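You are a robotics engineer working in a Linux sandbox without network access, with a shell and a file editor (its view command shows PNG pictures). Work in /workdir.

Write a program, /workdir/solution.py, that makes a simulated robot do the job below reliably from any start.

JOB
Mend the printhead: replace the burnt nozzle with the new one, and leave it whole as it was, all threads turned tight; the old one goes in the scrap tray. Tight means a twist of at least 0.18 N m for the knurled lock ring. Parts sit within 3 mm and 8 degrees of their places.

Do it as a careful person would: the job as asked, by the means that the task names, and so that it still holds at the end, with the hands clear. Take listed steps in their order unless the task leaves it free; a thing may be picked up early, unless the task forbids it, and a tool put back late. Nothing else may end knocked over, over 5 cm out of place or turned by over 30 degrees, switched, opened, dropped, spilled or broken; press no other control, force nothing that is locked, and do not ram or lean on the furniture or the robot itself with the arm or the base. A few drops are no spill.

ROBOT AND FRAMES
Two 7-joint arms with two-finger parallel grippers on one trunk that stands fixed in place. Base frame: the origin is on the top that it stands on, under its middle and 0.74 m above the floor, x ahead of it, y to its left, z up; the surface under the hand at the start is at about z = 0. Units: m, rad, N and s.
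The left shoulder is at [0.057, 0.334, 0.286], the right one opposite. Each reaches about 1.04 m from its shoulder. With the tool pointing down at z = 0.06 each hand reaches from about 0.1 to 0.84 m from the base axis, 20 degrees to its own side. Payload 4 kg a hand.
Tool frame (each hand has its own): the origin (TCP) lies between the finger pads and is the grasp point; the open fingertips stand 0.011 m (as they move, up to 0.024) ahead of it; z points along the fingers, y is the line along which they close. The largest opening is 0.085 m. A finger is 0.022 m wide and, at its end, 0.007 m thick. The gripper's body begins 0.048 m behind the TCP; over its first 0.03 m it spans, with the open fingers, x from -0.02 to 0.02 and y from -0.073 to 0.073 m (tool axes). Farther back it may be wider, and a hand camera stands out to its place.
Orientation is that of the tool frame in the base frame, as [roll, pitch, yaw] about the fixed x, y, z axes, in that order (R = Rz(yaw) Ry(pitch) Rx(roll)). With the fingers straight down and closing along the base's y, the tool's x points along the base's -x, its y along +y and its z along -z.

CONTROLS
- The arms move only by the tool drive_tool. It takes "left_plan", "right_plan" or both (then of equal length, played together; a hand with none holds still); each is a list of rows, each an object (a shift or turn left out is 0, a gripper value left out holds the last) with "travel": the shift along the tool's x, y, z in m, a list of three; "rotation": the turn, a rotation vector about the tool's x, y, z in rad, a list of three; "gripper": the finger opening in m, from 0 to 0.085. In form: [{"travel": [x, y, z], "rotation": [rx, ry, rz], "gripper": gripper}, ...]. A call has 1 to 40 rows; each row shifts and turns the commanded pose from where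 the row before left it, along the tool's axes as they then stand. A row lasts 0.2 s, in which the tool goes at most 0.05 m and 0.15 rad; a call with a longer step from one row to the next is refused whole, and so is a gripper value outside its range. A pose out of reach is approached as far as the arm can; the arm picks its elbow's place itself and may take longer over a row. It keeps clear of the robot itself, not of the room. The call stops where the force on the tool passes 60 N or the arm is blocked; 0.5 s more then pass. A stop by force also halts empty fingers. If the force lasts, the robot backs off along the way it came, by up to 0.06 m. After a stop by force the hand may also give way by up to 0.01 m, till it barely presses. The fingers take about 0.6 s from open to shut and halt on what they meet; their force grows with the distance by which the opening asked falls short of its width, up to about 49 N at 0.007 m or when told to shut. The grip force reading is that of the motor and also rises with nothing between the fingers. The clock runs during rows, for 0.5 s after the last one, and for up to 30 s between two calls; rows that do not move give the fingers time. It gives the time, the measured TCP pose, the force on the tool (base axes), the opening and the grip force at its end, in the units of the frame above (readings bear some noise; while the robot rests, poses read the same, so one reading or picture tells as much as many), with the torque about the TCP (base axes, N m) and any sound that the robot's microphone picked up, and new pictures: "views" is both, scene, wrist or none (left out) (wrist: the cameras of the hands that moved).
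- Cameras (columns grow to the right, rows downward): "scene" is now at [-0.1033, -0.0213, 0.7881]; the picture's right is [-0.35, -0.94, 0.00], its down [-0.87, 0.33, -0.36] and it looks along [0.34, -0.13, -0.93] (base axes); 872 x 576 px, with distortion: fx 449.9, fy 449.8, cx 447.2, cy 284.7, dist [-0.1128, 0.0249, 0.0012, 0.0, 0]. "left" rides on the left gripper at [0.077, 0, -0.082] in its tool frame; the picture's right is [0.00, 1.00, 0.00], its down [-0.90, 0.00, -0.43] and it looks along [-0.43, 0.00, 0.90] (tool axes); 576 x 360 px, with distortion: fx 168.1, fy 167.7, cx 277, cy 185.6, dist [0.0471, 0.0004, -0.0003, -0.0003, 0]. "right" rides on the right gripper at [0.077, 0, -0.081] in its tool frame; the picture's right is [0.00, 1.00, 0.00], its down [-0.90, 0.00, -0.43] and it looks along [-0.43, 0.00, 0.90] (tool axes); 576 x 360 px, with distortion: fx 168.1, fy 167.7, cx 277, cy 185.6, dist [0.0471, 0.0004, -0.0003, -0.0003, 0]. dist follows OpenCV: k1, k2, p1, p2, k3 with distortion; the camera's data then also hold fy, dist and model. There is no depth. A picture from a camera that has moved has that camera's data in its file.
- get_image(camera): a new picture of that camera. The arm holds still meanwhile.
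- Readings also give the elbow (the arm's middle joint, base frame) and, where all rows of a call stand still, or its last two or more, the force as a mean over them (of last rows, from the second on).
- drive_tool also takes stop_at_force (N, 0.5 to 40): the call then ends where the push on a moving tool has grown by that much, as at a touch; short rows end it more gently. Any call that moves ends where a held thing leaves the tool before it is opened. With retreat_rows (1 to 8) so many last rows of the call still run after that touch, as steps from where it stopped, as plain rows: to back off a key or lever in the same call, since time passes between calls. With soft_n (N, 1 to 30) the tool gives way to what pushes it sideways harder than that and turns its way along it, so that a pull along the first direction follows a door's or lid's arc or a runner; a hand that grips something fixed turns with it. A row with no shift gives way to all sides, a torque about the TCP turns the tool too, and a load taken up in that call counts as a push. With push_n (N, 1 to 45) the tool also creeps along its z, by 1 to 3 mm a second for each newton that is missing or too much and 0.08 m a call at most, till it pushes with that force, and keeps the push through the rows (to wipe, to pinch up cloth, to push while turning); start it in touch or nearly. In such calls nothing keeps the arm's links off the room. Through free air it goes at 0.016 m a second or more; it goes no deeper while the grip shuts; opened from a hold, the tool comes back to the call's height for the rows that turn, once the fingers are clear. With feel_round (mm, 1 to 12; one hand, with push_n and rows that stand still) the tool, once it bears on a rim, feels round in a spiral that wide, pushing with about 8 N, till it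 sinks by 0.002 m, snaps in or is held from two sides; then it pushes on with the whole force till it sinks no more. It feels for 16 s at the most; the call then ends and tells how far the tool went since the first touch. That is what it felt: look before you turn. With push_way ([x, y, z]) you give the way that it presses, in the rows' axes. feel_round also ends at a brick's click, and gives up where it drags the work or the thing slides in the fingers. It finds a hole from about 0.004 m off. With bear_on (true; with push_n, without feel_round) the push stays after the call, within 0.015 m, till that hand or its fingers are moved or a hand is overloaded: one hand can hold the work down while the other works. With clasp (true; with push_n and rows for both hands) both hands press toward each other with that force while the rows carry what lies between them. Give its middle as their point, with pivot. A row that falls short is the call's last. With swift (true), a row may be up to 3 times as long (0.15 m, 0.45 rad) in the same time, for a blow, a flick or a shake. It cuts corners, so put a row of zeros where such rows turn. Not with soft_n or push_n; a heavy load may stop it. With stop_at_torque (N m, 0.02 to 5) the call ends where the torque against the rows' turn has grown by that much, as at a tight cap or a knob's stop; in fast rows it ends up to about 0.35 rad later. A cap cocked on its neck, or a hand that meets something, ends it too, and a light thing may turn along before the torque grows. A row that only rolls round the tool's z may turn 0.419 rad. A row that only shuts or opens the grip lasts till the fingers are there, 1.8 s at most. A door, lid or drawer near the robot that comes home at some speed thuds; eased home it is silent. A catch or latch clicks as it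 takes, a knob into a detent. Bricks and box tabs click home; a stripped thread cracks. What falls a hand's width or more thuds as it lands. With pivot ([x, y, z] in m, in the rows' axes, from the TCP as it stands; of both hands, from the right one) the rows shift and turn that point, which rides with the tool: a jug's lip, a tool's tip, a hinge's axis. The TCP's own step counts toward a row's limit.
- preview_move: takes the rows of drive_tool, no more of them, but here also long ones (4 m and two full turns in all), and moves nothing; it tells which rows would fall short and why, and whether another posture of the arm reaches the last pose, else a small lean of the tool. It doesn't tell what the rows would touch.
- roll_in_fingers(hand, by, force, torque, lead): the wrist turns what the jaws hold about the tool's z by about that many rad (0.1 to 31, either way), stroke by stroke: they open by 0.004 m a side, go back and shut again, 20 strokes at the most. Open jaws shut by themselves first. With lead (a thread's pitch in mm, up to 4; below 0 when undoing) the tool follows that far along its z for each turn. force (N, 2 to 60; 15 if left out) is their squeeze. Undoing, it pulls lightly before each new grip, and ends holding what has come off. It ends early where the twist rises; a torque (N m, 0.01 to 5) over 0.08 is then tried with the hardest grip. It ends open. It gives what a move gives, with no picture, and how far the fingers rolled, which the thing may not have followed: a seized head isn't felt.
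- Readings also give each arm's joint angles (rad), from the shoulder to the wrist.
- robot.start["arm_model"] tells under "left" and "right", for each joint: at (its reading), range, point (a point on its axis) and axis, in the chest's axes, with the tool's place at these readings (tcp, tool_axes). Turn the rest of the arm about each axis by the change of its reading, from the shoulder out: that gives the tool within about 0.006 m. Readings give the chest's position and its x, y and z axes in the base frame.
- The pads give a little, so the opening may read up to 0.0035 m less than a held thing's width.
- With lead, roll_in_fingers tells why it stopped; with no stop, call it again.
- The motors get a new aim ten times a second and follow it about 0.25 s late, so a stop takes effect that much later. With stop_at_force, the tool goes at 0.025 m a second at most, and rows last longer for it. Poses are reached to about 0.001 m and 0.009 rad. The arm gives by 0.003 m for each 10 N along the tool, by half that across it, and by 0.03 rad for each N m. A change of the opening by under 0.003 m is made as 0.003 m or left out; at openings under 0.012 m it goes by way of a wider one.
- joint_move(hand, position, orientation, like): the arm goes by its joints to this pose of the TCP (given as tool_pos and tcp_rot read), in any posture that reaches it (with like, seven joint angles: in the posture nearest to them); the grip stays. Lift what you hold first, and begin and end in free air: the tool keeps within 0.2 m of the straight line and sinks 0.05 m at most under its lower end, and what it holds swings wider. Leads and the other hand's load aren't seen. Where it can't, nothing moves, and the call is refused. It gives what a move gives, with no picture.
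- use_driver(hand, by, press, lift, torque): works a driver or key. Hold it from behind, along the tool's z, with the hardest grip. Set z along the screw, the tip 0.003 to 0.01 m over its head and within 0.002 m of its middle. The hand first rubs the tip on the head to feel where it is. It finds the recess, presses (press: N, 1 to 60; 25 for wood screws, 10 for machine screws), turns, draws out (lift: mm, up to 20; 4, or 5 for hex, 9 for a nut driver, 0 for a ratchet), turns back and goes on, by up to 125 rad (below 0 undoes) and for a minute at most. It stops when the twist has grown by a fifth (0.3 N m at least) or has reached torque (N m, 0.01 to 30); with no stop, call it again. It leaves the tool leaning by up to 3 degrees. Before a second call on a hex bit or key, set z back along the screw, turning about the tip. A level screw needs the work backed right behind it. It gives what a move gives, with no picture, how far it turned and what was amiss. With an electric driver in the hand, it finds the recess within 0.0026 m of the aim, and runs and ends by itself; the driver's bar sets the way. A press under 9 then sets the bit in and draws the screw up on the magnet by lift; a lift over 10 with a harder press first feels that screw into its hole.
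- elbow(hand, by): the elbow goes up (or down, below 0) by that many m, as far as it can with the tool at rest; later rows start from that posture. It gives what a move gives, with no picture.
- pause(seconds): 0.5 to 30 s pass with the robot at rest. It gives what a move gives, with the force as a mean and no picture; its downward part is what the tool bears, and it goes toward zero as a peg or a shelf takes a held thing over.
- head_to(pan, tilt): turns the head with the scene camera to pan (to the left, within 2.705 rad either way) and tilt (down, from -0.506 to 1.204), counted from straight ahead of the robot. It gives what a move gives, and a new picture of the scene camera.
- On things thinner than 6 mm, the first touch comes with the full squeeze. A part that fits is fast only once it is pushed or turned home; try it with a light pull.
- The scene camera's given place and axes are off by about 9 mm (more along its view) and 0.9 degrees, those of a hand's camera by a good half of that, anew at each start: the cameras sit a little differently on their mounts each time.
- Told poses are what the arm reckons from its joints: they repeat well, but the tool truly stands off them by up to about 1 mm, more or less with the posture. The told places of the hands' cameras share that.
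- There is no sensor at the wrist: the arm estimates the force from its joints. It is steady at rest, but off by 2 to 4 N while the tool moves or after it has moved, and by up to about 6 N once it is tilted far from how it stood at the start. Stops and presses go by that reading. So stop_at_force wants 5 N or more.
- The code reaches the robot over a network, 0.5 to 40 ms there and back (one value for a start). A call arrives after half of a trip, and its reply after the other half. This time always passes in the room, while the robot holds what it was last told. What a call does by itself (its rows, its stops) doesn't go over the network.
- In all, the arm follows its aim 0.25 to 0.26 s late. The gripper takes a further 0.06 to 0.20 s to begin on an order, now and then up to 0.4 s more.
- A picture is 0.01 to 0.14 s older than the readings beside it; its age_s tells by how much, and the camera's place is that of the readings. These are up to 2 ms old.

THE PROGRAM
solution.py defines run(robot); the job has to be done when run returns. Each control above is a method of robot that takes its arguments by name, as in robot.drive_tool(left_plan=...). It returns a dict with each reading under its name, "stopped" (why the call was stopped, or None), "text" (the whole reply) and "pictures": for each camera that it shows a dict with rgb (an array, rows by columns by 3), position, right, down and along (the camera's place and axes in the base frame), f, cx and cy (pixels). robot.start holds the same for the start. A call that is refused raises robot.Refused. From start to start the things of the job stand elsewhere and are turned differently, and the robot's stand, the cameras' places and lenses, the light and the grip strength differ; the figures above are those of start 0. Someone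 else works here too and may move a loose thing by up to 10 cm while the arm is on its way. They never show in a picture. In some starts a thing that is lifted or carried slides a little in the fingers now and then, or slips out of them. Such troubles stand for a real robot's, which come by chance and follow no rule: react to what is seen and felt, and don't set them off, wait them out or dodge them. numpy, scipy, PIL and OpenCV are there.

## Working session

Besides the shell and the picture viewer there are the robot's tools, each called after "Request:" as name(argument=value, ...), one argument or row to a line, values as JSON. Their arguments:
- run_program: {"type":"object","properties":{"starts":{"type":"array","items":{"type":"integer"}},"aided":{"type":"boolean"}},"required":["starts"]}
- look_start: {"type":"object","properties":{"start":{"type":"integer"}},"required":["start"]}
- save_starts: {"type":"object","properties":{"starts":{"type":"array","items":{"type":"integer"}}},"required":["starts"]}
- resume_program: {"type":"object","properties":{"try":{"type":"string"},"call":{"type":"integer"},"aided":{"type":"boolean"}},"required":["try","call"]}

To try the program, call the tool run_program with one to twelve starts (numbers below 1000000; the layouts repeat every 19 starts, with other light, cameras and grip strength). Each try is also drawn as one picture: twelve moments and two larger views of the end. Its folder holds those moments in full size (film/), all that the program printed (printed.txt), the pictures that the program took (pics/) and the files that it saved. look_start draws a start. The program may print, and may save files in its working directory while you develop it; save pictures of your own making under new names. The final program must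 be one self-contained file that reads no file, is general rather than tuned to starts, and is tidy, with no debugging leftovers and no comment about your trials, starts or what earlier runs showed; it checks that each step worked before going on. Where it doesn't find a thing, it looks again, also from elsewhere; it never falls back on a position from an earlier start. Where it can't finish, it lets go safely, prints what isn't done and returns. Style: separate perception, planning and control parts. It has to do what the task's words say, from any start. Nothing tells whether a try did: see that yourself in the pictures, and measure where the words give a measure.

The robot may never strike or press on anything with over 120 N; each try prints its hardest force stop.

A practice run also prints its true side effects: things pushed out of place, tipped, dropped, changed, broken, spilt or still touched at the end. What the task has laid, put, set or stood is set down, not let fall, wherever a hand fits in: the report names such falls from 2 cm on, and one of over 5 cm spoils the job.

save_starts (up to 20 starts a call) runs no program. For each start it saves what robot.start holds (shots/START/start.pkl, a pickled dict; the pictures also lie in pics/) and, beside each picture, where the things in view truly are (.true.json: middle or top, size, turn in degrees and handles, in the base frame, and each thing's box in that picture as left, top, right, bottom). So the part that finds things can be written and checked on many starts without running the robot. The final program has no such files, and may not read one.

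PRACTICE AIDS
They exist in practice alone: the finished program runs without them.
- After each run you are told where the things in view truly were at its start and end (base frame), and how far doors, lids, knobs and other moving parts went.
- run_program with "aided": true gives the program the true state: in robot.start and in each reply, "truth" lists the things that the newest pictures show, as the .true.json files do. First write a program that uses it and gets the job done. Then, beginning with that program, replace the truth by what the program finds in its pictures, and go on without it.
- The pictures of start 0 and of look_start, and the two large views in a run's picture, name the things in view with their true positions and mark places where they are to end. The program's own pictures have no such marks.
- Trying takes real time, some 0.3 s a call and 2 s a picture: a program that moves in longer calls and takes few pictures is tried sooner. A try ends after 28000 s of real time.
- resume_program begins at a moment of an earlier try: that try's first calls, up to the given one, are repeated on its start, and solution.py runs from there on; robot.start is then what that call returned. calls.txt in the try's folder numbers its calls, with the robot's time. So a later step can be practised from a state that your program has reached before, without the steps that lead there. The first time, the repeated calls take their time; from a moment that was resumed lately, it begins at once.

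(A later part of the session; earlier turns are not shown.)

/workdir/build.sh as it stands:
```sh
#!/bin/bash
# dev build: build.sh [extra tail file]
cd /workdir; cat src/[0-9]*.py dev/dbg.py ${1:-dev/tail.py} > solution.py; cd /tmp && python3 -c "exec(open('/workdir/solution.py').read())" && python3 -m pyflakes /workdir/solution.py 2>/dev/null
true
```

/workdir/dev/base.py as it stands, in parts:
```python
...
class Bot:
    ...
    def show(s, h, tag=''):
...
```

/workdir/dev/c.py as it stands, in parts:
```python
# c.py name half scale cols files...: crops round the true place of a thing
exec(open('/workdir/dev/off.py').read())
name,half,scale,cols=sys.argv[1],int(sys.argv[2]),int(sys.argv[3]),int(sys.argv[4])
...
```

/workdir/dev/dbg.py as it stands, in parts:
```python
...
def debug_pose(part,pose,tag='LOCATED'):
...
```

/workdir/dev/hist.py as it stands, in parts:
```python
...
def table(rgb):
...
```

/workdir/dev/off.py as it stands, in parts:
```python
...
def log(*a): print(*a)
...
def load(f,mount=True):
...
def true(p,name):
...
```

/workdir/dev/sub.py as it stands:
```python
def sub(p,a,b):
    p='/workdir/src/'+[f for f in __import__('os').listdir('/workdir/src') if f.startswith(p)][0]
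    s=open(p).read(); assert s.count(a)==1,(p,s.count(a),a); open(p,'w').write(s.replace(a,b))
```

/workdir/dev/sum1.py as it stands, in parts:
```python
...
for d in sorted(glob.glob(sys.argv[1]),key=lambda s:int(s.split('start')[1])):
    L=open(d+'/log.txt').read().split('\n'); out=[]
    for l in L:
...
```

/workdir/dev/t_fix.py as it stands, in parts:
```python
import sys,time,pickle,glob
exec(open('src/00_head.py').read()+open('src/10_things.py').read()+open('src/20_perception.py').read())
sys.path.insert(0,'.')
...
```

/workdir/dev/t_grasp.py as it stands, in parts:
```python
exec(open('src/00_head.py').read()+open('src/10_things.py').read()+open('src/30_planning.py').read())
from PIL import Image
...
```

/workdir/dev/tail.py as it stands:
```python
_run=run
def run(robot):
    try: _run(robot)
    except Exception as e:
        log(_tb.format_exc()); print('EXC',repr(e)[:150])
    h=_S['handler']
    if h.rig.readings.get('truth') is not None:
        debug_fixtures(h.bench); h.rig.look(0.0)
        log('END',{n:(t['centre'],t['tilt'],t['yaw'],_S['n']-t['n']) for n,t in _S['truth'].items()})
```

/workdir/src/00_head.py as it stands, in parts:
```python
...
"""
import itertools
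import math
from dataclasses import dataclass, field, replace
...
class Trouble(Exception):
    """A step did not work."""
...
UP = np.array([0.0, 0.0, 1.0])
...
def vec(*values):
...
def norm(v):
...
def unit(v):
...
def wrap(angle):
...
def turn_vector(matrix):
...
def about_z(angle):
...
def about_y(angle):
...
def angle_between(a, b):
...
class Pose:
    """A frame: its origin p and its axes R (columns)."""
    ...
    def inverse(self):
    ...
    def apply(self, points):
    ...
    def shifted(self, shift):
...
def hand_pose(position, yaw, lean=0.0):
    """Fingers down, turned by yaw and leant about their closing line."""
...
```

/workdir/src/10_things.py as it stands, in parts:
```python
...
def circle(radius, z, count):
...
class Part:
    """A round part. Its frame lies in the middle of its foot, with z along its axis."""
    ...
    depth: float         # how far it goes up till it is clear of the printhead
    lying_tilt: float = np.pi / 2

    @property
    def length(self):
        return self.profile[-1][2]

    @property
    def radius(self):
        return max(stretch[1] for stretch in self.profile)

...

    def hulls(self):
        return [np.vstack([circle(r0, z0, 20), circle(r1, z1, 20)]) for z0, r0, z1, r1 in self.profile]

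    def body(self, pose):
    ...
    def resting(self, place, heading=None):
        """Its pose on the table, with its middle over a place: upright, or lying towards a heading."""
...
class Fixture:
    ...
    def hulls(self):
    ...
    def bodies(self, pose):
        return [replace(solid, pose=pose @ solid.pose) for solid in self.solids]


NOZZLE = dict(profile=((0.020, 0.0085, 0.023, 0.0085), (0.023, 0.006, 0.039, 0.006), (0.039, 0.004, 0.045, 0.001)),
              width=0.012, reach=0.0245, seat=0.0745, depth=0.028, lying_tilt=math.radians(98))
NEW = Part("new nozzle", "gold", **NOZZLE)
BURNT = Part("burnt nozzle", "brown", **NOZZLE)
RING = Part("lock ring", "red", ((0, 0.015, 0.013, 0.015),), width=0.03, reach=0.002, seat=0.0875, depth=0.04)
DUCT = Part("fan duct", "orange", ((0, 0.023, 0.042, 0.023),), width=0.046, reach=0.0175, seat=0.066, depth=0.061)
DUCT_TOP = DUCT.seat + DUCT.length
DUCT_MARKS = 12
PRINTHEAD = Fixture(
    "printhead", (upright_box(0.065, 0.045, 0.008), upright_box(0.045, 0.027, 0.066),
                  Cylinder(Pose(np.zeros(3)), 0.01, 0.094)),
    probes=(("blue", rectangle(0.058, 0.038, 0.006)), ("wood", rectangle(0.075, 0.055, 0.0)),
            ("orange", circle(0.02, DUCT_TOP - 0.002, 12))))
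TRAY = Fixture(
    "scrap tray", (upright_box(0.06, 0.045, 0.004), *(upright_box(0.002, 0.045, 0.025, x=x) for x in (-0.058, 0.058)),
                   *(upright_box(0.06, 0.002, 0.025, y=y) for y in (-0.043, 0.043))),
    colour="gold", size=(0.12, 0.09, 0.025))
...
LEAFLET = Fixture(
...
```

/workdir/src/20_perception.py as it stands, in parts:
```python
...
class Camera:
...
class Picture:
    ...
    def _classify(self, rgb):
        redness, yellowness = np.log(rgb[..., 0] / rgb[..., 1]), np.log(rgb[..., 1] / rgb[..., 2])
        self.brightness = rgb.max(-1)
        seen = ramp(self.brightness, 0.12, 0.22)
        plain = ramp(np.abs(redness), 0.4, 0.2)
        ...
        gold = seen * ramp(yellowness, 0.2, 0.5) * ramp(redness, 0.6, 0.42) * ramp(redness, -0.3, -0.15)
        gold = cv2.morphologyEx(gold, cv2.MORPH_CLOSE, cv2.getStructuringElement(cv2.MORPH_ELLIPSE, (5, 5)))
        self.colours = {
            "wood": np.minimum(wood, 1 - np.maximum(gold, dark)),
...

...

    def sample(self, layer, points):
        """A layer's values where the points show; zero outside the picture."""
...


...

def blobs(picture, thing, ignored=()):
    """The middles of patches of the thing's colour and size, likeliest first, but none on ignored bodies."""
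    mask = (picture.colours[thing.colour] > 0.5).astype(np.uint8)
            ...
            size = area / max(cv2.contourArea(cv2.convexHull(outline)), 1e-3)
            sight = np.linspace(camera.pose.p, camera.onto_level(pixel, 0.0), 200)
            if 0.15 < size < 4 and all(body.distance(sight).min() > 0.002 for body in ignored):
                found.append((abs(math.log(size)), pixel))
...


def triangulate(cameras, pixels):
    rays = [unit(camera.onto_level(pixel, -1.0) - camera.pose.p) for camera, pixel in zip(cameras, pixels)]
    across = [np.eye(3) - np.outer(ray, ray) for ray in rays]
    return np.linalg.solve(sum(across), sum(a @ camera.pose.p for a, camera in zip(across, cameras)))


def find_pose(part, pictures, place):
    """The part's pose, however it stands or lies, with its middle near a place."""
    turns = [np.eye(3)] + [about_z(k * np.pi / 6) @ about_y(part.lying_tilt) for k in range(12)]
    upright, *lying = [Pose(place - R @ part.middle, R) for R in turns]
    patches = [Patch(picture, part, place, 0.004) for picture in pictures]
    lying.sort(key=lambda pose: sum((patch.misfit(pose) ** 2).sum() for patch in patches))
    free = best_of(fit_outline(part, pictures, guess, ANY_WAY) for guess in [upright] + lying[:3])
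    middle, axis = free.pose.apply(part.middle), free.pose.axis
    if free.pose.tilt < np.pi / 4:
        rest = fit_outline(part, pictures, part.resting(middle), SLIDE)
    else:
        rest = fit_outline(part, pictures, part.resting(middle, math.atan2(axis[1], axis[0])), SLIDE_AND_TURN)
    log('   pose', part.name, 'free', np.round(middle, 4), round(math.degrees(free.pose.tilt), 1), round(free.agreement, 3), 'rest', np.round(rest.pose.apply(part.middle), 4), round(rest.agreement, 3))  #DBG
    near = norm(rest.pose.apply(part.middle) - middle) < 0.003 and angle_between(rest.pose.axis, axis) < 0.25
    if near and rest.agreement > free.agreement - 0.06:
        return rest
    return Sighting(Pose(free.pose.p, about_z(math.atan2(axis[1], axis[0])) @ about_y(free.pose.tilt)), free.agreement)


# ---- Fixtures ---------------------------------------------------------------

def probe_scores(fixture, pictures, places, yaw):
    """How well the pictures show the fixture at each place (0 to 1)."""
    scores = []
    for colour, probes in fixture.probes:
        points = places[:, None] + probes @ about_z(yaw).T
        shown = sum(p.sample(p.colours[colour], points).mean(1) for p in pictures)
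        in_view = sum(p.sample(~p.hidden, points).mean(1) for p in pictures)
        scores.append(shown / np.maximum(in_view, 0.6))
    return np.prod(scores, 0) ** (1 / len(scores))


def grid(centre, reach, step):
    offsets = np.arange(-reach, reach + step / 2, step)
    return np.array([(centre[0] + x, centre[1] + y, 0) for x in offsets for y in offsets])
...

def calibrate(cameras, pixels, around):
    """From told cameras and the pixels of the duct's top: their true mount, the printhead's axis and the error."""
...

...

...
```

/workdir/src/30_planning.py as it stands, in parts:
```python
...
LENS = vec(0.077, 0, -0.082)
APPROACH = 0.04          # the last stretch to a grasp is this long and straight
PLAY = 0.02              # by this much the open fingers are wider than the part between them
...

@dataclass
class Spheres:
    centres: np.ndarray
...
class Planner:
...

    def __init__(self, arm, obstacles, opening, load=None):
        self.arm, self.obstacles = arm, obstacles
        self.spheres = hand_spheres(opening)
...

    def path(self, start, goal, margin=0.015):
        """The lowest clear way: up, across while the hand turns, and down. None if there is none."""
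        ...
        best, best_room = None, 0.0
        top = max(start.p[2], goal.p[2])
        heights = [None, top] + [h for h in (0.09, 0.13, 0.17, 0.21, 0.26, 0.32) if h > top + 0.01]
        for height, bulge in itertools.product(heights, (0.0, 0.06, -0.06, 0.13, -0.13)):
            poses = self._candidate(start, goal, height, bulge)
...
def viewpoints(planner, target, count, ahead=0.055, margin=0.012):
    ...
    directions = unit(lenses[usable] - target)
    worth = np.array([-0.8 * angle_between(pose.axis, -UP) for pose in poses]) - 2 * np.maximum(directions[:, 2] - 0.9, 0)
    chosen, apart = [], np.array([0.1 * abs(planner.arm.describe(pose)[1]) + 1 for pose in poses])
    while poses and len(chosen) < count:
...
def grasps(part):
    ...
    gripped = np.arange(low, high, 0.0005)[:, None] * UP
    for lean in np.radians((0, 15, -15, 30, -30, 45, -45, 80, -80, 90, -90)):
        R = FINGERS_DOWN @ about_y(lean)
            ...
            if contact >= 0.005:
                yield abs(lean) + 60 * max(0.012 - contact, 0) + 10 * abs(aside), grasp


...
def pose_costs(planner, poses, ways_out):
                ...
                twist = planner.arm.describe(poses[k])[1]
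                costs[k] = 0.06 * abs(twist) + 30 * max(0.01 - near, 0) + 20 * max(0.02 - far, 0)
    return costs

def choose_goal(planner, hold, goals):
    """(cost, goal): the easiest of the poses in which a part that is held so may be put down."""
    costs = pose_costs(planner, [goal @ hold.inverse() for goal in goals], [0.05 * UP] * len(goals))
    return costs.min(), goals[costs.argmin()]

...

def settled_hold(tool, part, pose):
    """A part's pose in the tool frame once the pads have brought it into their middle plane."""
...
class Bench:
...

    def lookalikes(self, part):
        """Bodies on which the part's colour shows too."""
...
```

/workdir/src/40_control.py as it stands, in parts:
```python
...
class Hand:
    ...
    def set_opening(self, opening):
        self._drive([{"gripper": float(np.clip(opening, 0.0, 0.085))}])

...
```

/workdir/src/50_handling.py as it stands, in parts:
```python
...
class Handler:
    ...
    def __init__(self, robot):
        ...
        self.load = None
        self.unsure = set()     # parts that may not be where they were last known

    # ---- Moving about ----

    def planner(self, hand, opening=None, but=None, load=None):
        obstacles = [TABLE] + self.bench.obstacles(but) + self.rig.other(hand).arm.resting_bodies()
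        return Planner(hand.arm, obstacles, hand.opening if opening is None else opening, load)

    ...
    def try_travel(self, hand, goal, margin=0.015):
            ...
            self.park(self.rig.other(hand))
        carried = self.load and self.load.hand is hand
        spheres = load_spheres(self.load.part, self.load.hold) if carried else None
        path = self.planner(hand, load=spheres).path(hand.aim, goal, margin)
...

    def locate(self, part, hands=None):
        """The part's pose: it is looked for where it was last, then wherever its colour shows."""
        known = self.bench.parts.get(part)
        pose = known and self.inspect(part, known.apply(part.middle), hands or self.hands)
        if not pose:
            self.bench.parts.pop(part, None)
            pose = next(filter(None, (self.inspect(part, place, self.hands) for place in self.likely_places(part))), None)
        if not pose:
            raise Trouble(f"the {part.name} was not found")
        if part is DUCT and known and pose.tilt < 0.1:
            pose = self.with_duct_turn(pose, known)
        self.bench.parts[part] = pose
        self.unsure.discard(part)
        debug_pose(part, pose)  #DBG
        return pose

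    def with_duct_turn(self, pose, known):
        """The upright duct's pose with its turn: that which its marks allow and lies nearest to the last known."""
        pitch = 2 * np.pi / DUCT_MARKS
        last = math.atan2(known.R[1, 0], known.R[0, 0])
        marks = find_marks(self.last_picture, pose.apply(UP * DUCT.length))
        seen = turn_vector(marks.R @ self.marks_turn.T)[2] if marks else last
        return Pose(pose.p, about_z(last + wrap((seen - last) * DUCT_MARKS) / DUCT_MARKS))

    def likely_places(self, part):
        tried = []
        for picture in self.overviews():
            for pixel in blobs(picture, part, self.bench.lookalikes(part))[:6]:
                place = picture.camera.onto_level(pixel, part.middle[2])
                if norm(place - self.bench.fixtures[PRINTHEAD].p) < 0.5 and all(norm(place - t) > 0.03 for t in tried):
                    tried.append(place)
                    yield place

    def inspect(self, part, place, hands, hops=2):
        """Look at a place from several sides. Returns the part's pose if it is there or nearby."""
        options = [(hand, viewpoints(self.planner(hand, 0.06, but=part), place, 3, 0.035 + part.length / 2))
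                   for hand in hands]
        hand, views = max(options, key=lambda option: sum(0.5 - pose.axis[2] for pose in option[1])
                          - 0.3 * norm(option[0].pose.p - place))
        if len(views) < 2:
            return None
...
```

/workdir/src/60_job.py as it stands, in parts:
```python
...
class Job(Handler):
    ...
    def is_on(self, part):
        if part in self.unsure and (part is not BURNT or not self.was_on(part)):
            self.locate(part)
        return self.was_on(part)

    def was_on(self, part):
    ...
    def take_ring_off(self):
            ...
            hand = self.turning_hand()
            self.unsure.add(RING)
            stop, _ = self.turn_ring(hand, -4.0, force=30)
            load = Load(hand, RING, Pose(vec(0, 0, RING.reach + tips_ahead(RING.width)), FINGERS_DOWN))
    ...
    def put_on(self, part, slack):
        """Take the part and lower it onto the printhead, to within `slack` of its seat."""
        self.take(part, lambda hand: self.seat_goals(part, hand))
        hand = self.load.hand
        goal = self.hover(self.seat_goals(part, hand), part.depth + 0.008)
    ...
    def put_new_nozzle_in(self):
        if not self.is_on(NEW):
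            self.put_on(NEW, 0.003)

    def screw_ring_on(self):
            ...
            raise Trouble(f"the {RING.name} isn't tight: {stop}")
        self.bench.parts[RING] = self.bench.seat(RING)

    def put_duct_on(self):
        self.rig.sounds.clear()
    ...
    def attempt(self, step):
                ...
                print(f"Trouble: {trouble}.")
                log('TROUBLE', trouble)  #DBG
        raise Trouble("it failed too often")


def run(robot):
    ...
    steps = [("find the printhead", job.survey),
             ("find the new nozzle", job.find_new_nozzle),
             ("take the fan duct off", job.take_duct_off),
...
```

View /workdir/pics/a.png

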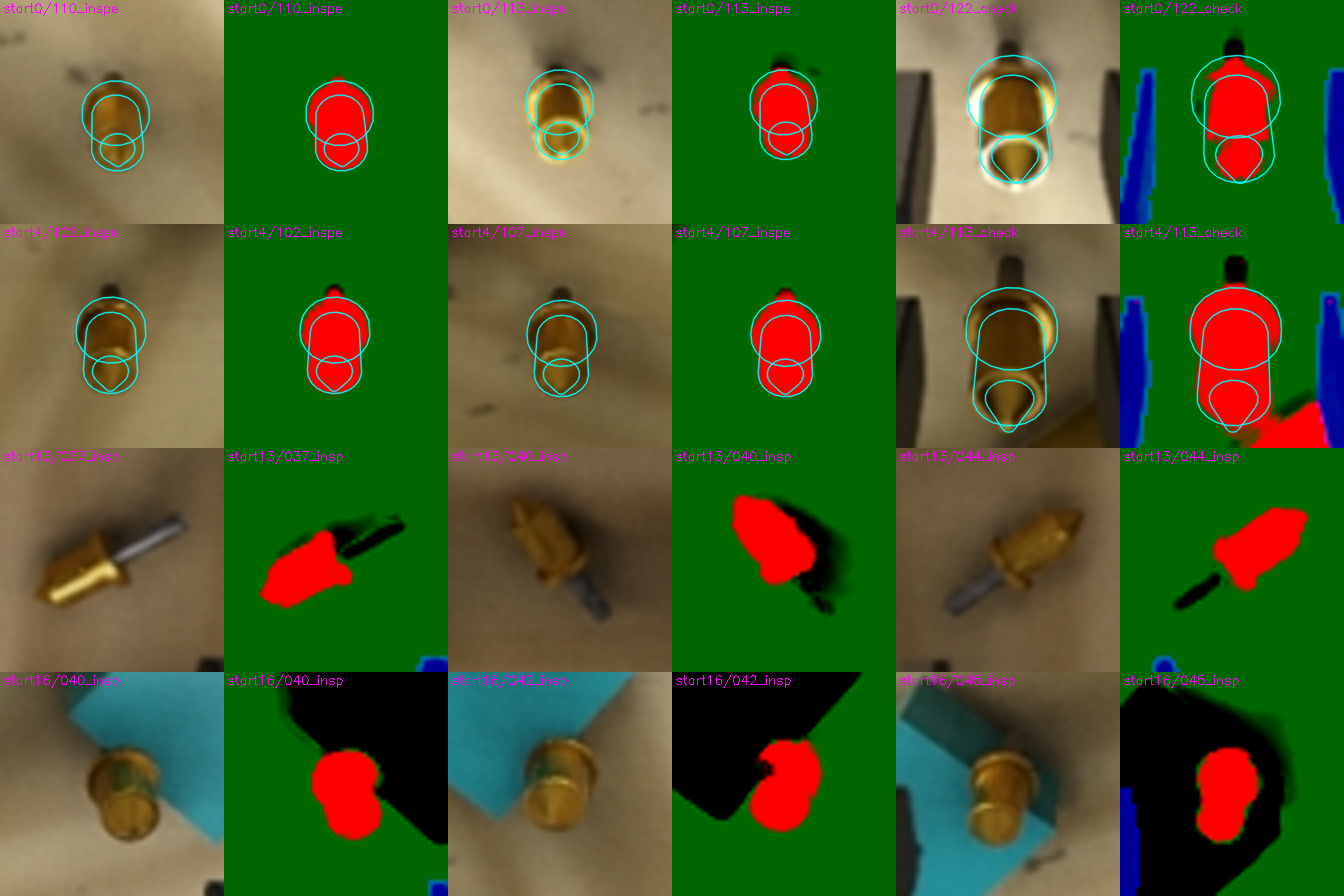

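```bash
cd /workdir && python3 - <<'E'
exec(open('/workdir/dev/sub.py').read())
sub('00','import itertools\n','import copy\nimport itertools\n')
sub('20','''        gold = cv2.morphologyEx(gold, cv2.MORPH_CLOSE, cv2.getStructuringElement(cv2.MORPH_ELLIPSE, (5, 5)))
''','''        gleam = ramp(cv2.morphologyEx(self.brightness, cv2.MORPH_TOPHAT, disc(9)), 0.12, 0.3)
        gold = np.maximum(gold, cv2.dilate(gold, disc(9)) * gleam * ramp(self.brightness, 1.05, 1.25))
        gold = cv2.morphologyEx(gold, cv2.MORPH_CLOSE, disc(5))
''')
sub('20','''@dataclass
class Camera:''','''def disc(size):
    return cv2.getStructuringElement(cv2.MORPH_ELLIPSE, (size, size))


@dataclass
class Camera:''')
sub('20','''    def sample(self, layer, points):''','''    def without(self, colour, clouds):
        """The picture with a colour blanked out where these sets of points show."""
        blank = np.zeros(self.hidden.shape, np.uint8)
        for points in clouds:
            points = points[(points - self.camera.pose.p) @ self.camera.pose.axis > 0.01]
            if len(points) > 2:
                cv2.fillConvexPoly(blank, cv2.convexHull(self.camera.project(points).astype(np.int32)), 1)
        picture = copy.copy(self)
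        picture.colours = {**self.colours, colour: self.colours[colour] * (1 - blank)}
        picture.hidden = self.hidden | (blank > 0) & (self.colours[colour] > 0.2)
        return picture

    def sample(self, layer, points):''')
sub('20','''def blobs(picture, thing, ignored=()):
    """The middles of patches of the thing's colour and size, likeliest first, but none on ignored bodies."""''','''def blobs(picture, thing):
    """The middles of patches of the thing's colour and size, likeliest first."""''')
sub('20','''            sight = np.linspace(camera.pose.p, camera.onto_level(pixel, 0.0), 200)
            if 0.15 < size < 4 and all(body.distance(sight).min() > 0.002 for body in ignored):''','''            if 0.15 < size < 4:''')
E
cat > dev/t_prof.py <<'E'
exec(open('/workdir/dev/off.py').read())
import re
groups=[]
for d in sorted(glob.glob('runs/01[2-9]_*')):
    log_=open(d+'/log.txt').read().split('\n'); cur=[]
    for l in log_:
        m=re.match(r'  #(\d+) picture \w+ inspect',l)
        if m: cur.append(int(m[1]))
        if l.startswith('LOCATED new') and cur:
            ps=[load(glob.glob(f'{d}/{k:03d}_*')[0]) for k in cur[-3:]]; t=true(ps[-1],'new nozzle')
            if t and (not groups or groups[-1][0]!=d or len(groups)<0): groups.append((d,ps,t))
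for d,ps,t in groups:
    c=np.array(t['centre']); s=find_pose(NEW,ps,c+UP*0.01*(t['tilt']<30)); print(d,t['centre'],t['tilt'],np.round((s.pose.apply(UP*0.0225)-c)*1000,1))
up=[(d,ps,t) for d,ps,t in groups if t['tilt']==0]
def part(x):
    x=x/1000
    return replace(NEW,profile=((.020+x[0],.0085+x[1],.023,.0085+x[1]),(.023,.006+x[2],.039+x[3],.006+x[2]),(.039+x[3],.004,.045,.001)))
P=[[Patch(p,NEW,np.array(t['centre'])+UP*.01,0.003) for p in ps] for d,ps,t in up]
def res(x):
    r=[0.3*x]
    for k,((d,ps,t),pp) in enumerate(zip(up,P)):
        for q in pp:
            q.hulls=part(x[:4]).hulls(); r.append(q.misfit(Pose(np.array(t['centre'])-UP*.023+vec(*x[4+2*k:6+2*k],0)/1000)))
    return np.concatenate(r)
x=least_squares(res,np.full(4+2*len(up),0.01),diff_step=None,jac=lambda x:np.stack([(res(x+e)-res(x))/.05 for e in .05*np.eye(len(x))],1)).x
print(np.round(x,2))
E
python3 dev/t_prof.py
```

```text
   pose new nozzle free [0.0737 0.0643 0.0324] 2.0 0.893 rest [0.0736 0.0644 0.0325] 0.889
runs/012_start11 [0.075, 0.063, 0.023] 0 [-1.4  1.4 -0.5]
   pose new nozzle free [ 0.2758 -0.0069  0.0068] 86.8 0.733 rest [ 0.2757 -0.0068  0.0071] 0.723
runs/012_start13 [0.28, -0.005, 0.008] 98 [-12.5  -7.5   0.5]
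   pose new nozzle free [0.2137 0.1145 0.0391] 1.6 0.869 rest [0.2138 0.1147 0.0325] 0.704
runs/012_start16 [0.214, 0.116, 0.031] 0 [-0.5 -1.7 -1.9]
   pose new nozzle free [0.1579 0.0521 0.0311] 0.5 0.892 rest [0.1578 0.052  0.0325] 0.872
runs/013_start0 [0.158, 0.051, 0.023] 0 [-0.2  1.  -0.5]
   pose new nozzle free [ 0.2815 -0.0766  0.0317] 0.6 0.779 rest [ 0.2815 -0.0766  0.0325] 0.774
runs/013_start4 [0.281, -0.077, 0.023] 0 [ 0.5  0.4 -0.5]
   pose new nozzle free [0.158  0.0521 0.0313] 0.4 0.89 rest [0.1579 0.0521 0.0325] 0.874
runs/014_start0 [0.158, 0.051, 0.023] 0 [-0.1  1.1 -0.5]
   pose new nozzle free [ 0.2813 -0.0765  0.0315] 0.9 0.776 rest [ 0.2813 -0.0766  0.0325] 0.765
runs/014_start4 [0.281, -0.077, 0.023] 0 [ 0.3  0.4 -0.5]
   pose new nozzle free [0.1579 0.0521 0.0313] 0.6 0.889 rest [0.1578 0.052  0.0325] 0.873
runs/015_start0 [0.158, 0.051, 0.023] 0 [-0.2  1.  -0.5]
   pose new nozzle free [ 0.2814 -0.0767  0.031 ] 1.0 0.767 rest [ 0.2815 -0.0768  0.0325] 0.747
runs/015_start4 [0.281, -0.077, 0.023] 0 [ 0.5  0.2 -0.5]
[-2.04 -0.6   0.01 -1.18 -1.58  1.43 -0.42 -1.47 -0.1   1.03  0.42  0.44
 -0.04  1.11  0.27  0.44 -0.16  1.04  0.38  0.25]
```

```bash
cd /workdir && python3 - <<'E'
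exec(open('/workdir/dev/sub.py').read())
# ---- things
sub('10','''    lying_tilt: float = np.pi / 2
''','''    lying_tilt: float = np.pi / 2
    bores: tuple = ()    # of a hollow part: the radii of the hole in its top and of the mouth at its foot
''')
sub('10','''        return max(stretch[1] for stretch in self.profile)''','''        return max(stretch[3] for stretch in self.profile)''')
sub('10','''    def hulls(self):
        return [np.vstack([circle(r0''','''    @property
    def reversal(self):
        """The pose that takes the same room end for end."""
        return Pose(2 * self.middle, about_y(np.pi))

    def hulls(self):
        return [np.vstack([circle(r0''')
sub('10','''((0.020, 0.0085, 0.023, 0.0085), (0.023, 0.006, 0.039, 0.006), (0.039, 0.004, 0.045, 0.001))''','''((0.018, 0.007, 0.023, 0.0085), (0.023, 0.006, 0.038, 0.006), (0.038, 0.004, 0.045, 0.001))''')
sub('10','''RING = Part("lock ring", "red", ((0, 0.015, 0.013, 0.015),), width=0.03, reach=0.002, seat=0.0875, depth=0.04)
DUCT = Part("fan duct", "orange", ((0, 0.023, 0.042, 0.023),), width=0.046, reach=0.0175, seat=0.066, depth=0.061)''',
'''RING = Part("lock ring", "red", ((0, 0.015, 0.013, 0.015),), width=0.03, reach=0.002, seat=0.0875, depth=0.04,
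            bores=(0.0065, 0.011))
DUCT = Part("fan duct", "orange", ((0, 0.023, 0.042, 0.023),), width=0.046, reach=0.0175, seat=0.066, depth=0.061,
            bores=(0.009, 0.0187))''')
sub('10','''        return [replace(solid, pose=pose @ solid.pose) for solid in self.solids]
''','''        return [replace(solid, pose=pose @ solid.pose) for solid in self.solids]

    def points(self, pose):
        """Points that fill the room that it takes."""
        lattice = np.array(list(itertools.product(np.linspace(-1, 1, 5), repeat=3)))
        return np.vstack([box.pose.apply(lattice * (box.half + 0.003)) for box in self.bodies(pose)])
''')
# ---- perception
s=open('src/20_perception.py').read()
a=s.index('def triangulate'); b=s.index('# ---- Fixtures')
s=s[:a]+'''def triangulate(cameras, pixels):
    rays = [unit(camera.onto_level(pixel, -1.0) - camera.pose.p) for camera, pixel in zip(cameras, pixels)]
    across = [np.eye(3) - np.outer(ray, ray) for ray in rays]
    return np.linalg.lstsq(sum(across), sum(a @ camera.pose.p for a, camera in zip(across, cameras)), rcond=None)[0]


def meeting_points(part, pictures, near):
    """The points that show the part's colour in several pictures: first those seen in all, and near a place."""
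    seen = [(picture.camera, pixel) for picture in pictures for pixel in blobs(picture, part)[:5]]
    found = []
    for (one, first), (other, second) in itertools.combinations(seen, 2):
        point = triangulate((one, other), (first, second))
        support = [camera for camera, pixel in seen if norm(camera.project(point) - pixel) < 7]
        if one is not other and len(support) > 1 and -0.01 < point[2] < 0.15:
            found.append((norm(point - near) - 0.1 * len(support), point))
    points = []
    for _, point in sorted(found, key=lambda entry: entry[0]):
        if all(norm(point - other) > 0.015 for other in points):
            points.append(point)
    return points


def right_way_round(part, pictures, pose):
    """Above zero if the part's ends are as the pose has them, and below if they are the other way round."""
    if not part.bores:
        # A nozzle's steel stem is less yellow than what it lies on.
        stems = [p.apply(np.linspace(0.003, 0.013, 8)[:, None] * UP) for p in (pose, pose @ part.reversal)]
        here, there = (sum(p.sample(p.yellowness, stem).mean() for p in pictures) for stem in stems)
        return there - here
    # A closed end is as bright within its rim as on it, and a mouth is darker.
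    hole, mouth = part.bores
    face = np.vstack([circle(radius, 0, 48) for radius in np.linspace(hole + 0.0015, mouth - 0.0015, 3)])
    rim = circle((mouth + part.radius) / 2, 0, 48)
    evidence = 0.0
    for picture, (end, sign) in itertools.product(pictures, ((pose, -1), (pose @ part.reversal, 1))):
        facing = unit(end.p - picture.camera.pose.p) @ end.axis
        if facing > 0.2:
            within, on = (picture.sample(picture.brightness, end.apply(points)) for points in (face, rim))
            log('      end', sign, round(facing, 2), round(np.percentile(within, 75) / (np.median(on) + 1e-3), 2))  #DBG
            evidence += sign * facing * (np.percentile(within, 75) / (np.median(on) + 1e-3) - 0.87)
    return evidence


def find_pose(part, pictures, place):
    """The part's pose, however it stands or lies, with its middle near a place."""
    turns = [np.eye(3)] + [about_z(k * np.pi / 6) @ about_y(part.lying_tilt) for k in range(12)]
    upright, *lying = [Pose(place - R @ part.middle, R) for R in turns]
    patches = [Patch(picture, part, place, 0.004) for picture in pictures]
    lying.sort(key=lambda pose: sum((patch.misfit(pose) ** 2).sum() for patch in patches))
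    free = best_of(fit_outline(part, pictures, guess, ANY_WAY) for guess in [upright] + lying[:3])
    if free.pose.tilt > 0.75 * np.pi or free.pose.tilt > np.pi / 4 and right_way_round(part, pictures, free.pose) < 0:
        free = fit_outline(part, pictures, free.pose @ part.reversal, ANY_WAY)
    middle, axis = free.pose.apply(part.middle), free.pose.axis
    heading = math.atan2(axis[1], axis[0])
    standing = free.pose.tilt < np.pi / 4
    rest = fit_outline(part, pictures, part.resting(middle, None if standing else heading),
                       SLIDE if standing else SLIDE_AND_TURN)
    log('   pose', part.name, 'free', np.round(middle, 4), round(math.degrees(free.pose.tilt), 1), round(free.agreement, 3), 'rest', np.round(rest.pose.apply(part.middle), 4), round(rest.agreement, 3))  #DBG
    near = norm(rest.pose.apply(part.middle) - middle) < 0.0035 and angle_between(rest.pose.axis, axis) < 0.3
    if near and rest.agreement > free.agreement - 0.1:
        found = rest
    else:
        found = Sighting(Pose(free.pose.p, about_z(heading) @ about_y(free.pose.tilt)), free.agreement)
    if standing and part.bores and right_way_round(part, pictures, found.pose) < 0:
        found.pose = found.pose @ part.reversal
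    return found


'''+s[b:]
s=s.replace("if 0.15 < size < 4:","if 0.15 < size < 7:")
s=s.replace('''        self.brightness = rgb.max(-1)
''','''        self.brightness, self.yellowness = rgb.max(-1), yellowness
''')
open('src/20_perception.py','w').write(s)
# ---- planning
sub('30','''        top = max(start.p[2], goal.p[2])
        heights = [None, top] + [h for h in (0.09, 0.13, 0.17, 0.21, 0.26, 0.32) if h > top + 0.01]
''','''        floor = HEADROOM - min((self.spheres[:, :3] @ end.R[2] - self.spheres[:, 3]).min() for end in (start, goal))
        top = max(start.p[2], goal.p[2], floor)
        direct = min(start.p[2], goal.p[2]) > floor or norm((goal.p - start.p)[:2]) < 0.03
        heights = [None] * direct + [top] + [h for h in (0.13, 0.17, 0.21, 0.26, 0.32) if h > top + 0.01]
''')
sub('30','''APPROACH = 0.04 ''','''HEADROOM = 0.052         # the hand travels over any loose part, also one that is not where it was seen
APPROACH = 0.04 ''')
sub('30','''    def __init__(self, arm, obstacles, opening, load=None):
        self.arm, self.obstacles = arm, obstacles''','''    def __init__(self, arm, obstacles, opening, load=None, shunned=()):
        self.arm, self.obstacles, self.shunned = arm, obstacles, shunned''')
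sub('30','''    def path(self, start, goal, margin=0.015):''','''    def mishaps(self, pose):
        """How often a pose like this one has led to trouble."""
        return sum(norm(pose.p - bad.p) < 0.05 and np.trace(pose.R.T @ bad.R) > 2.6 for bad in self.shunned)

    def path(self, start, goal, margin=0.015):''')
sub('30','''    worth = np.array([-0.8 * angle_between(pose.axis, -UP) for pose in poses]) - 2 * np.maximum(directions[:, 2] - 0.9, 0)
''','''    worth = -2 * np.maximum(directions[:, 2] - 0.9, 0)
    worth -= [0.8 * angle_between(pose.axis, -UP) + planner.mishaps(pose) for pose in poses]
''')
sub('30','''(0, 15, -15, 30, -30, 45, -45, 80, -80, 90, -90)''','''(0, 15, -15, 30, -30, 45, -45, 60, -60, 80, -80, 90, -90)''')
sub('30','''                yield abs(lean) + 60 * max(0.012 - contact, 0) + 10 * abs(aside), grasp
''','''                cost = abs(lean) + 60 * max(0.012 - contact, 0) + 10 * abs(aside)
                yield cost, grasp
                if part.bores:
                    yield cost, part.reversal @ grasp
''')
sub('30','''                costs[k] = 0.06 * abs(twist) + 30 * max(0.01 - near, 0) + 20 * max(0.02 - far, 0)
''','''                costs[k] = (0.06 * abs(twist) + 30 * max(0.01 - near, 0) + 20 * max(0.02 - far, 0)
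                            + 0.3 * planner.mishaps(poses[k]))
''')
sub('30','''def settled_hold(''','''def slanting_ways(planner, place):
    """The headings along which the hand can lean over a place from both ends."""
    headings = np.arange(16) * np.pi / 8
    room = planner.room([hand_pose(place + 0.035 * UP, yaw, lean) for yaw in headings for lean in (-0.8, 0.8)])
    clear = room.reshape(16, 2).min(1) > 0.004
    return headings[clear | np.roll(clear, 8)]


def settled_hold(''')
s=open('src/30_planning.py').read()
a=s.index('    def lookalikes')
s=s[:a]+'''    def without_lookalikes(self, picture, part):
        """The picture without the part's colour on other things that have it too."""
        fixtures = (LEAFLET, TRAY) if part is NEW else (LEAFLET,)
        clouds = [fixture.points(self.fixtures[fixture]) for fixture in fixtures if fixture in self.fixtures]
        if part is BURNT:
            clouds += [pose.apply(np.vstack(other.hulls())) for other, pose in self.parts.items() if other is not part]
        return picture.without(part.colour, clouds)

    def surface_over(self, place, but):
        """The lowest point over a place that lies within no obstacle."""
        column = place + np.arange(0, 0.15, 0.005)[:, None] * UP
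        return column[(clearance(column[:, None], 0.0, self.obstacles(but)) > 0).argmax()]
'''
open('src/30_planning.py','w').write(s)
E
grep -n "LEAFLET = " -A3 src/10_things.py | head -5
```

```text
114:LEAFLET = Fixture(
115-    "leaflet", (block(SHEET, (-0.21, 0, 0), (0.21, 0.03, 0.3)), upright_box(0.21, 0.06, 0.15, y=0.14)),
116-    probes=(("grey", SHEET.apply([(x, 0, 0.012) for x in np.linspace(-0.2, 0.2, 17)])),
117-            ("grey", SHEET.apply([(x, 0, z) for x in (-0.2, 0.2) for z in np.linspace(0.02, 0.12, 6)])),
```

```bash
cd /workdir && python3 - <<'E'
exec(open('/workdir/dev/sub.py').read())
sub('50','''        self.unsure = set()     # parts that may not be where they were last known
''','''        self.unsure = set()     # parts that may not be where they were last known
        self.in_sight = None    # the part that has just been located, and the hand that saw it
        self.marks_turn = None  # of the duct's marks as they were at first
        self.attempted = None   # the pose that a hand last set out for
        self.shunned = []       # such poses that led to trouble
''')
sub('50','''hand.opening if opening is None else opening, load)''','''hand.opening if opening is None else opening, load, self.shunned)''')
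s=open('src/50_handling.py').read()
a=s.index('    def locate(')
s=s[:a]+'''    def locate(self, part, hands=None):
        """The part's pose: it is looked for where it was last, then wherever its colour shows."""
        known = self.bench.parts.get(part)
        found = known and self.inspect(part, known.apply(part.middle), hands or self.hands)
        if not found:
            found = next(filter(None, (self.inspect(part, place, self.hands) for place in self.likely_places(part))), None)
        if not found:
            raise Trouble(f"the {part.name} was not found")
        pose, hand, picture = found
        if part is DUCT and known and pose.tilt < 0.1:
            pose = with_duct_turn(picture, pose, known, self.marks_turn)
        self.bench.parts[part], self.in_sight = pose, (part, hand)
        self.unsure.discard(part)
        debug_pose(part, pose)  #DBG
        return pose

    def likely_places(self, part):
        tried = []
        for picture in self.overviews():
            for pixel in blobs(self.bench.without_lookalikes(picture, part), part)[:6]:
                place = picture.camera.onto_level(pixel, part.middle[2])
                if norm(place - self.bench.fixtures[PRINTHEAD].p) < 0.6 and all(norm(place - t) > 0.03 for t in tried):
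                    tried.append(place)
                    yield place

    def look_round(self, part, place, hands):
        """The hand that can best look at a place from several sides, and its pictures."""
        place = self.bench.surface_over(place, part)
        ahead = max(0.035 + part.length / 2, 0.072 - place[2])
        options = [(hand, viewpoints(self.planner(hand, 0.06), place, 3, ahead)) for hand in hands]
        hand, views = max(options, key=lambda option: sum(0.5 - pose.axis[2] for pose in option[1])
                          - 0.3 * norm(option[0].pose.p - place))
        twists = [abs(hand.arm.describe(view)[1] - hand.twist) for view in views]
        pictures = []
        for view in views[::-1] if views and twists[-1] < twists[0] else views:
            if self.try_travel(hand, view):
                hand.set_opening(0.06)
                pictures.append(hand.look())
        self.note_fixtures(pictures, [f for f in (TRAY, HOLDER) if pictures and f in self.bench.fixtures
                                      and norm(self.bench.fixtures[f].p - place) < 0.15])
        return hand, [self.bench.without_lookalikes(picture, part) for picture in pictures]

    def inspect(self, part, place, hands, again=2):
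        """Look for the part at a place and round it. Returns its pose, the hand that saw it and a picture."""
        hand, pictures = self.look_round(part, place, hands)
        for point in meeting_points(part, pictures, place)[:3]:
            sighting = find_pose(part, pictures, point)
            if sighting.agreement > 0.4 and norm(point - place) > 0.025 and again:
                self.bench.parts[part] = sighting.pose
                return self.inspect(part, point, self.hands, again - 1)
            if sighting.agreement > 0.55:
                return sighting.pose, hand, pictures[-1]
        return None

    def check_place(self, hand, part, pose):
        """Make sure that the part is still where it was seen."""
        sighting = fit_outline(part, [self.bench.without_lookalikes(hand.look(), part)], pose, SLIDE, 0.004)
        log('   check', part.name, round(sighting.agreement, 2), np.round(hand.pose.R.T @ (sighting.pose.p - pose.p) * 1000, 1))  #DBG
        if sighting.agreement < 0.4 or norm(sighting.pose.p - pose.p) > 0.003:
            raise Trouble(f"the {part.name} is no longer where it was seen")

    # ---- Taking and placing ----

    def plan_grasp(self, part, goals):
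        """The hand that takes the part, and its grasp. A hand that is at work already is preferred."""
        pose = self.bench.parts[part]
        plans = [(*choose_grasp(self.grasp_planner(hand, part), part, pose, goals(hand)), hand) for hand in self.hands]
        cost, grasp, hand = min(plans, key=lambda plan: plan[0] + 0.15 * plan[2].at_rest)
        log('GRASP', part.name, [(p[2].name, round(float(p[0]), 2)) for p in plans], grasp and (np.round(grasp.p * 1000), round(math.degrees(angle_between(grasp.axis, -UP)))))  #DBG
        if grasp is None:
            self.unsure.add(part)
            raise Trouble(f"no hand can take the {part.name} where it is")
        return hand, grasp

    def reach_round(self, hand, part, tool):
        """Bring the open fingers round the part."""
        self.in_sight = None
        self.unsure.add(part)
        hand.set_opening(part.width + PLAY)
        self.travel(hand, tool.shifted(-APPROACH * tool.axis))
        hand.settle(tool.shifted(-(APPROACH - 0.004) * tool.axis))
        if hand.feel(tool.p - hand.aim.p, 9) and norm(hand.pose.p - tool.p) > 0.002:
            raise Trouble(f"the fingers met something on their way to the {part.name}")

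    def grip(self, hand, part, pose):
        """Shut the fingers on the part; if they come down on its flange, then a little higher."""
        for rise in (0.0, 0.002, 0.004):
            hand.set_opening(part.width - 0.012)
            load = Load(hand, part, settled_hold(hand.pose, part, pose.shifted(rise * pose.axis)))
            if load.held:
                return load
            on_flange = part.width < hand.opening < 2 * part.radius + 0.003
            hand.set_opening(part.width + PLAY)
            if not on_flange:
                break
            hand.settle(hand.aim.shifted(0.002 * pose.axis))
        if part is BURNT:
            del self.bench.parts[part]
        raise Trouble(f"the fingers didn't shut on the {part.name}")

    def take(self, part, goals):
        """Grip the part so that it can go to one of goals(hand), and lift it clear."""
        loose = not self.bench.is_mounted(self.bench.parts[part])
        hand, grasp = self.plan_grasp(part, goals)
        for _ in range(2):
            if loose and self.in_sight != (part, hand):
                self.locate(part, [hand])
                hand, grasp = self.plan_grasp(part, goals)
        pose = self.bench.parts[part]
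        if not loose:
            pose = Pose(self.axes[hand] + UP * pose.p[2], pose.R)
        self.reach_round(hand, part, pose @ grasp)
        if loose:
            self.check_place(hand, part, pose)
        self.lift(self.grip(hand, part, pose), 0.03 if loose else part.depth + 0.004)

    def lift(self, load, height):
        self.load = load
        self.bench.parts.pop(load.part, None)
        start = load.hand.aim
        load.hand.move(straight(start, start.shifted(0.012 * UP), 0.002) + [start.shifted(height * UP)], 0.01)
        self.check_held()

    def check_held(self):
        if not self.load.held:
            raise Trouble(f"the {self.load.part.name} has left the fingers")

    def hover(self, goals, height):
        """Carry the load over the easiest of the goals. Returns that goal."""
        hand, part = self.load.hand, self.load.part
        cost, goal = choose_goal(self.grasp_planner(hand, part), self.load.hold, goals)
        if not np.isfinite(cost):
            raise Trouble(f"the {hand.name} hand can't put the {part.name} down there")
        self.travel(hand, self.load.tool_for(goal).shifted(height * UP))
        self.check_held()
        return goal

    def lower(self, goal, height):
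        """Lower the load from over its goal till it touches. Returns how far it stays above the goal."""
        load = self.load
        load.hand.look()  #DBG
        load.hand.settle(load.tool_for(goal).shifted(height * UP))
        load.hand.feel(-(height + 0.008) * UP, 8, 0.003)
        self.check_held()
        log('LOWERED', load.part.name, np.round((load.pose.p - goal.p) * 1000, 1))  #DBG
        return load.pose.p[2] - goal.p[2]

    def let_go(self):
        load, self.load = self.load, None
        self.bench.parts[load.part] = load.pose
        load.hand.set_opening(load.part.width + PLAY)
        load.hand.withdraw(APPROACH)

    def spot_goals(self, hand, part, lying=False, slanting=False):
        """Poses at the best free place that the hand reaches well, from above and if need be aslant."""
        planner = self.grasp_planner(hand, part)
        for spot in self.bench.spots(part):
            poses = [hand.arm.outward(spot + UP * height, twist) for height in (0.05, 0.1) for twist in (-1, 0, 1)]
            if planner.room(poses).min() < 0.015 or planner.mishaps(poses[1]):
                continue
            headings = slanting_ways(planner, spot) if slanting or lying else [None]
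            if len(headings):
                return [pose for heading in (headings if lying else [None]) for pose in spins(part.resting(spot, heading))]
        return []

    def set_down(self, goals):
        """Put the load on the table."""
        goal = self.hover(goals, 0.028)
        if self.lower(goal, 0.02) > 0.015:
            raise Trouble(f"the {self.load.part.name} met something over the table")
        self.let_go()

    def set_aside(self):
        """Put the load on a free place: upright, or lying if it is held so that it can't stand."""
        hand, part = self.load.hand, self.load.part
        for options in ({}, dict(slanting=True), dict(lying=True)):
            goals = self.spot_goals(hand, part, **options)
            if np.isfinite(choose_goal(self.grasp_planner(hand, part), self.load.hold, goals)[0]):
                return self.set_down(goals)
        raise Trouble(f"there is no free place for the {part.name}")

    def stand_up(self, part):
        """Bring a hollow part onto its foot. One that is upside down goes by way of its side."""
        for _ in range(4):
            tilt = self.bench.parts[part].tilt
            if tilt < 0.2:
                return
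            options = dict(lying=tilt > 0.7 * np.pi, slanting=True)
            self.take(part, lambda hand: self.spot_goals(hand, part, **options))
            self.set_down(self.spot_goals(self.load.hand, part, **options))
            self.locate(part)
        raise Trouble(f"the {part.name} doesn't stand on its foot")

    def recover(self):
        """After a trouble: nothing stays in the fingers, and they stand free."""
        load, self.in_sight = self.load, None
        if load and load.held:
            over_seat = norm((load.pose.p - self.bench.fixtures[PRINTHEAD].p)[:2]) < 0.02
            load.hand.move([load.hand.aim.shifted(UP * (load.part.depth if over_seat else 0.02))], 0.01)
            self.set_aside()
            return
        if load:
            self.load = None
            over_seat = self.bench.is_mounted(load.pose)
            self.bench.parts[load.part] = self.bench.seat(load.part) if over_seat else load.part.resting(load.pose.p)
        for hand in self.hands:
            if hand.pose.p[2] < 0.15:
                hand.withdraw(APPROACH)


'''
s=s.replace('''        carried = self.load and self.load.hand is hand
''','''        self.attempted = goal
        carried = self.load and self.load.hand is hand
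''')
open('src/50_handling.py','w').write(s)
sub('20','''def calibrate(cameras''','''def with_duct_turn(picture, pose, known, marks_turn):
    """The upright duct's pose with its turn: that which its marks allow and lies nearest to the last known."""
    last = math.atan2(known.R[1, 0], known.R[0, 0])
    marks = find_marks(picture, pose.apply(UP * DUCT.length))
    seen = turn_vector(marks.R @ marks_turn.T)[2] if marks else last
    log('   marks', bool(marks), round(math.degrees(last), 1), round(math.degrees(wrap((seen - last) * DUCT_MARKS) / DUCT_MARKS), 1))  #DBG
    return Pose(pose.p, about_z(last + wrap((seen - last) * DUCT_MARKS) / DUCT_MARKS))


def calibrate(cameras''')
sub('30','''    costs = pose_costs(planner, [goal @ hold.inverse() for goal in goals], [0.05 * UP] * len(goals))
    return costs.min(), goals[costs.argmin()]''','''    costs = pose_costs(planner, [goal @ hold.inverse() for goal in goals], [0.05 * UP] * len(goals))
    return min(zip(costs, goals), key=lambda entry: entry[0], default=(np.inf, None))''')
sub('40','''        self._drive([{"gripper": float(np.clip(opening, 0.0, 0.085))}])''','''        if abs(opening - self.opening) > 0.003:
            self._drive([{"gripper": float(np.clip(opening, 0.0, 0.085))}])''')
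s=open('src/60_job.py').read()
s=s.replace('''        if part in self.unsure and (part is not BURNT or not self.was_on(part)):
            self.locate(part)
        return self.was_on(part)
''','''        """Whether the part is on the printhead. The burnt nozzle hardly shows there, and is felt for instead."""
        if not self.was_on(part) or part in self.unsure and part is not BURNT:
            self.locate(part)
        return self.was_on(part)
''')
s=s.replace('''        self.take(part, lambda hand: self.seat_goals(part, hand))
''','''        if part.bores:
            self.stand_up(part)
        self.take(part, lambda hand: self.seat_goals(part, hand))
''')
s=s.replace('''            self.unsure.add(RING)
            stop''','''            stop''')
s=s.replace('''        self.bench.parts[RING] = self.bench.seat(RING)
''','''        self.bench.parts[RING] = self.bench.seat(RING)
        self.unsure.discard(RING)
''')
s=s.replace('''                log('TROUBLE', trouble)  #DBG
''','''                log('TROUBLE', trouble)  #DBG
                if self.attempted:
                    self.shunned.append(self.attempted)
''')
s=s.replace("self.put_on(NEW, 0.003)","self.put_on(NEW, 0.005)")
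open('src/60_job.py','w').write(s)
E
cat > dev/tail_flip.py <<'E'
def _flip(robot):
    job=Job(robot)
    for step in (job.survey,job.find_new_nozzle,job.take_duct_off,job.take_ring_off): job.attempt(step)
    for part in (RING,DUCT):
        for stage in ('lie','down'):
            def step():
                log('STEP',part.name,stage); job.locate(part)
                def goals(hand):
                    if stage=='lie': return job.spot_goals(hand,part,lying=True)
                    return [g@part.reversal for g in job.spot_goals(hand,part,slanting=True)]
                job.take(part,goals); job.set_down(goals(job.load.hand))
            job.attempt(step)
        log('STEP stand',part.name)
        job.attempt(lambda:(job.locate(part),job.stand_up(part)))
    job.clear_hands()
run=_flip
E
cat dev/tail.py >> dev/tail_flip.py; ./build.sh dev/tail_flip.py
```

```text
(no output)
```

Request:
run_program(
  starts=[1,4],
  aided=true,
)

```text
start 1: the program ran to its end; ended at 21 s after 6 calls; force stops 0; side effects: none; picture: runs/016_start1/film.png
truly, at the start (base frame, m): new nozzle middle [0.18, 0.06, 0.023], turned 156.0 degrees; fan duct middle [0.34, 0.115, 0.087], turned -90.0 degrees; burnt nozzle middle [0.34, 0.115, 0.097], turned -90.0 degrees; scrap tray top [0.34, -0.125, 0.004], turned -90.0 degrees; nozzle holder middle [0.32, 0.305, 0.014], turned -90.0 degrees; scrap tray middle [0.34, -0.125, 0.013], turned -90.0 degrees; printhead leaflet middle [0.653, 0.112, 0.133], turned -88.0 degrees
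truly, at the end (base frame, m): new nozzle middle [0.18, 0.06, 0.023], turned 156.0 degrees; fan duct middle [0.34, 0.115, 0.087], turned -90.0 degrees; burnt nozzle middle [0.34, 0.115, 0.097], turned -90.0 degrees; scrap tray top [0.34, -0.125, 0.004], turned -90.0 degrees; nozzle holder middle [0.32, 0.305, 0.014], turned -90.0 degrees; scrap tray middle [0.34, -0.125, 0.013], turned -90.0 degrees
EXC TypeError("can't multiply sequence by non-int of type 'numpy.bool'")

start 4: the program ran to its end; ended at 21 s after 6 calls; force stops 0; side effects: none; picture: runs/016_start4/film.png
truly, at the start (base frame, m): new nozzle middle [0.281, -0.077, 0.023], turned -176.0 degrees; knurled lock ring middle [0.24, 0.065, 0.094], turned -90.0 degrees; fan duct middle [0.24, 0.065, 0.087], turned -90.0 degrees; burnt nozzle middle [0.24, 0.065, 0.097], turned -90.0 degrees; scrap tray top [0.24, -0.175, 0.004], turned -90.0 degrees; printhead leaflet middle [0.489, -0.027, 0.133], turned -82.0 degrees; scrap tray middle [0.24, -0.175, 0.013], turned -90.0 degrees; nozzle holder middle [0.22, 0.255, 0.014], turned -90.0 degrees
truly, at the end (base frame, m): new nozzle middle [0.281, -0.077, 0.023], turned -176.0 degrees; knurled lock ring middle [0.24, 0.065, 0.094], turned -90.0 degrees; fan duct middle [0.24, 0.065, 0.087], turned -90.0 degrees; burnt nozzle middle [0.24, 0.065, 0.097], turned -90.0 degrees; scrap tray top [0.24, -0.175, 0.004], turned -90.0 degrees; nozzle holder middle [0.22, 0.255, 0.014], turned -90.0 degrees; scrap tray middle [0.24, -0.175, 0.013], turned -90.0 degrees; printhead leaflet middle [0.489, -0.027, 0.133], turned -82.0 degrees
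EXC TypeError("can't multiply sequence by non-int of type 'numpy.bool'")
```

```bash
cd /workdir && python3 - <<'E'
exec(open('/workdir/dev/sub.py').read())
sub('30','''        heights = [None] * direct + [top] + [h for h in (0.13, 0.17, 0.21, 0.26, 0.32) if h > top + 0.01]
        for height, bulge in itertools.product(heights, (0.0''','''        heights = [None, top] + [h for h in (0.13, 0.17, 0.21, 0.26, 0.32) if h > top + 0.01]
        for height, bulge in itertools.product(heights if direct else heights[1:], (0.0''')
E
./build.sh dev/tail_flip.py
```

```text
(no output)
```

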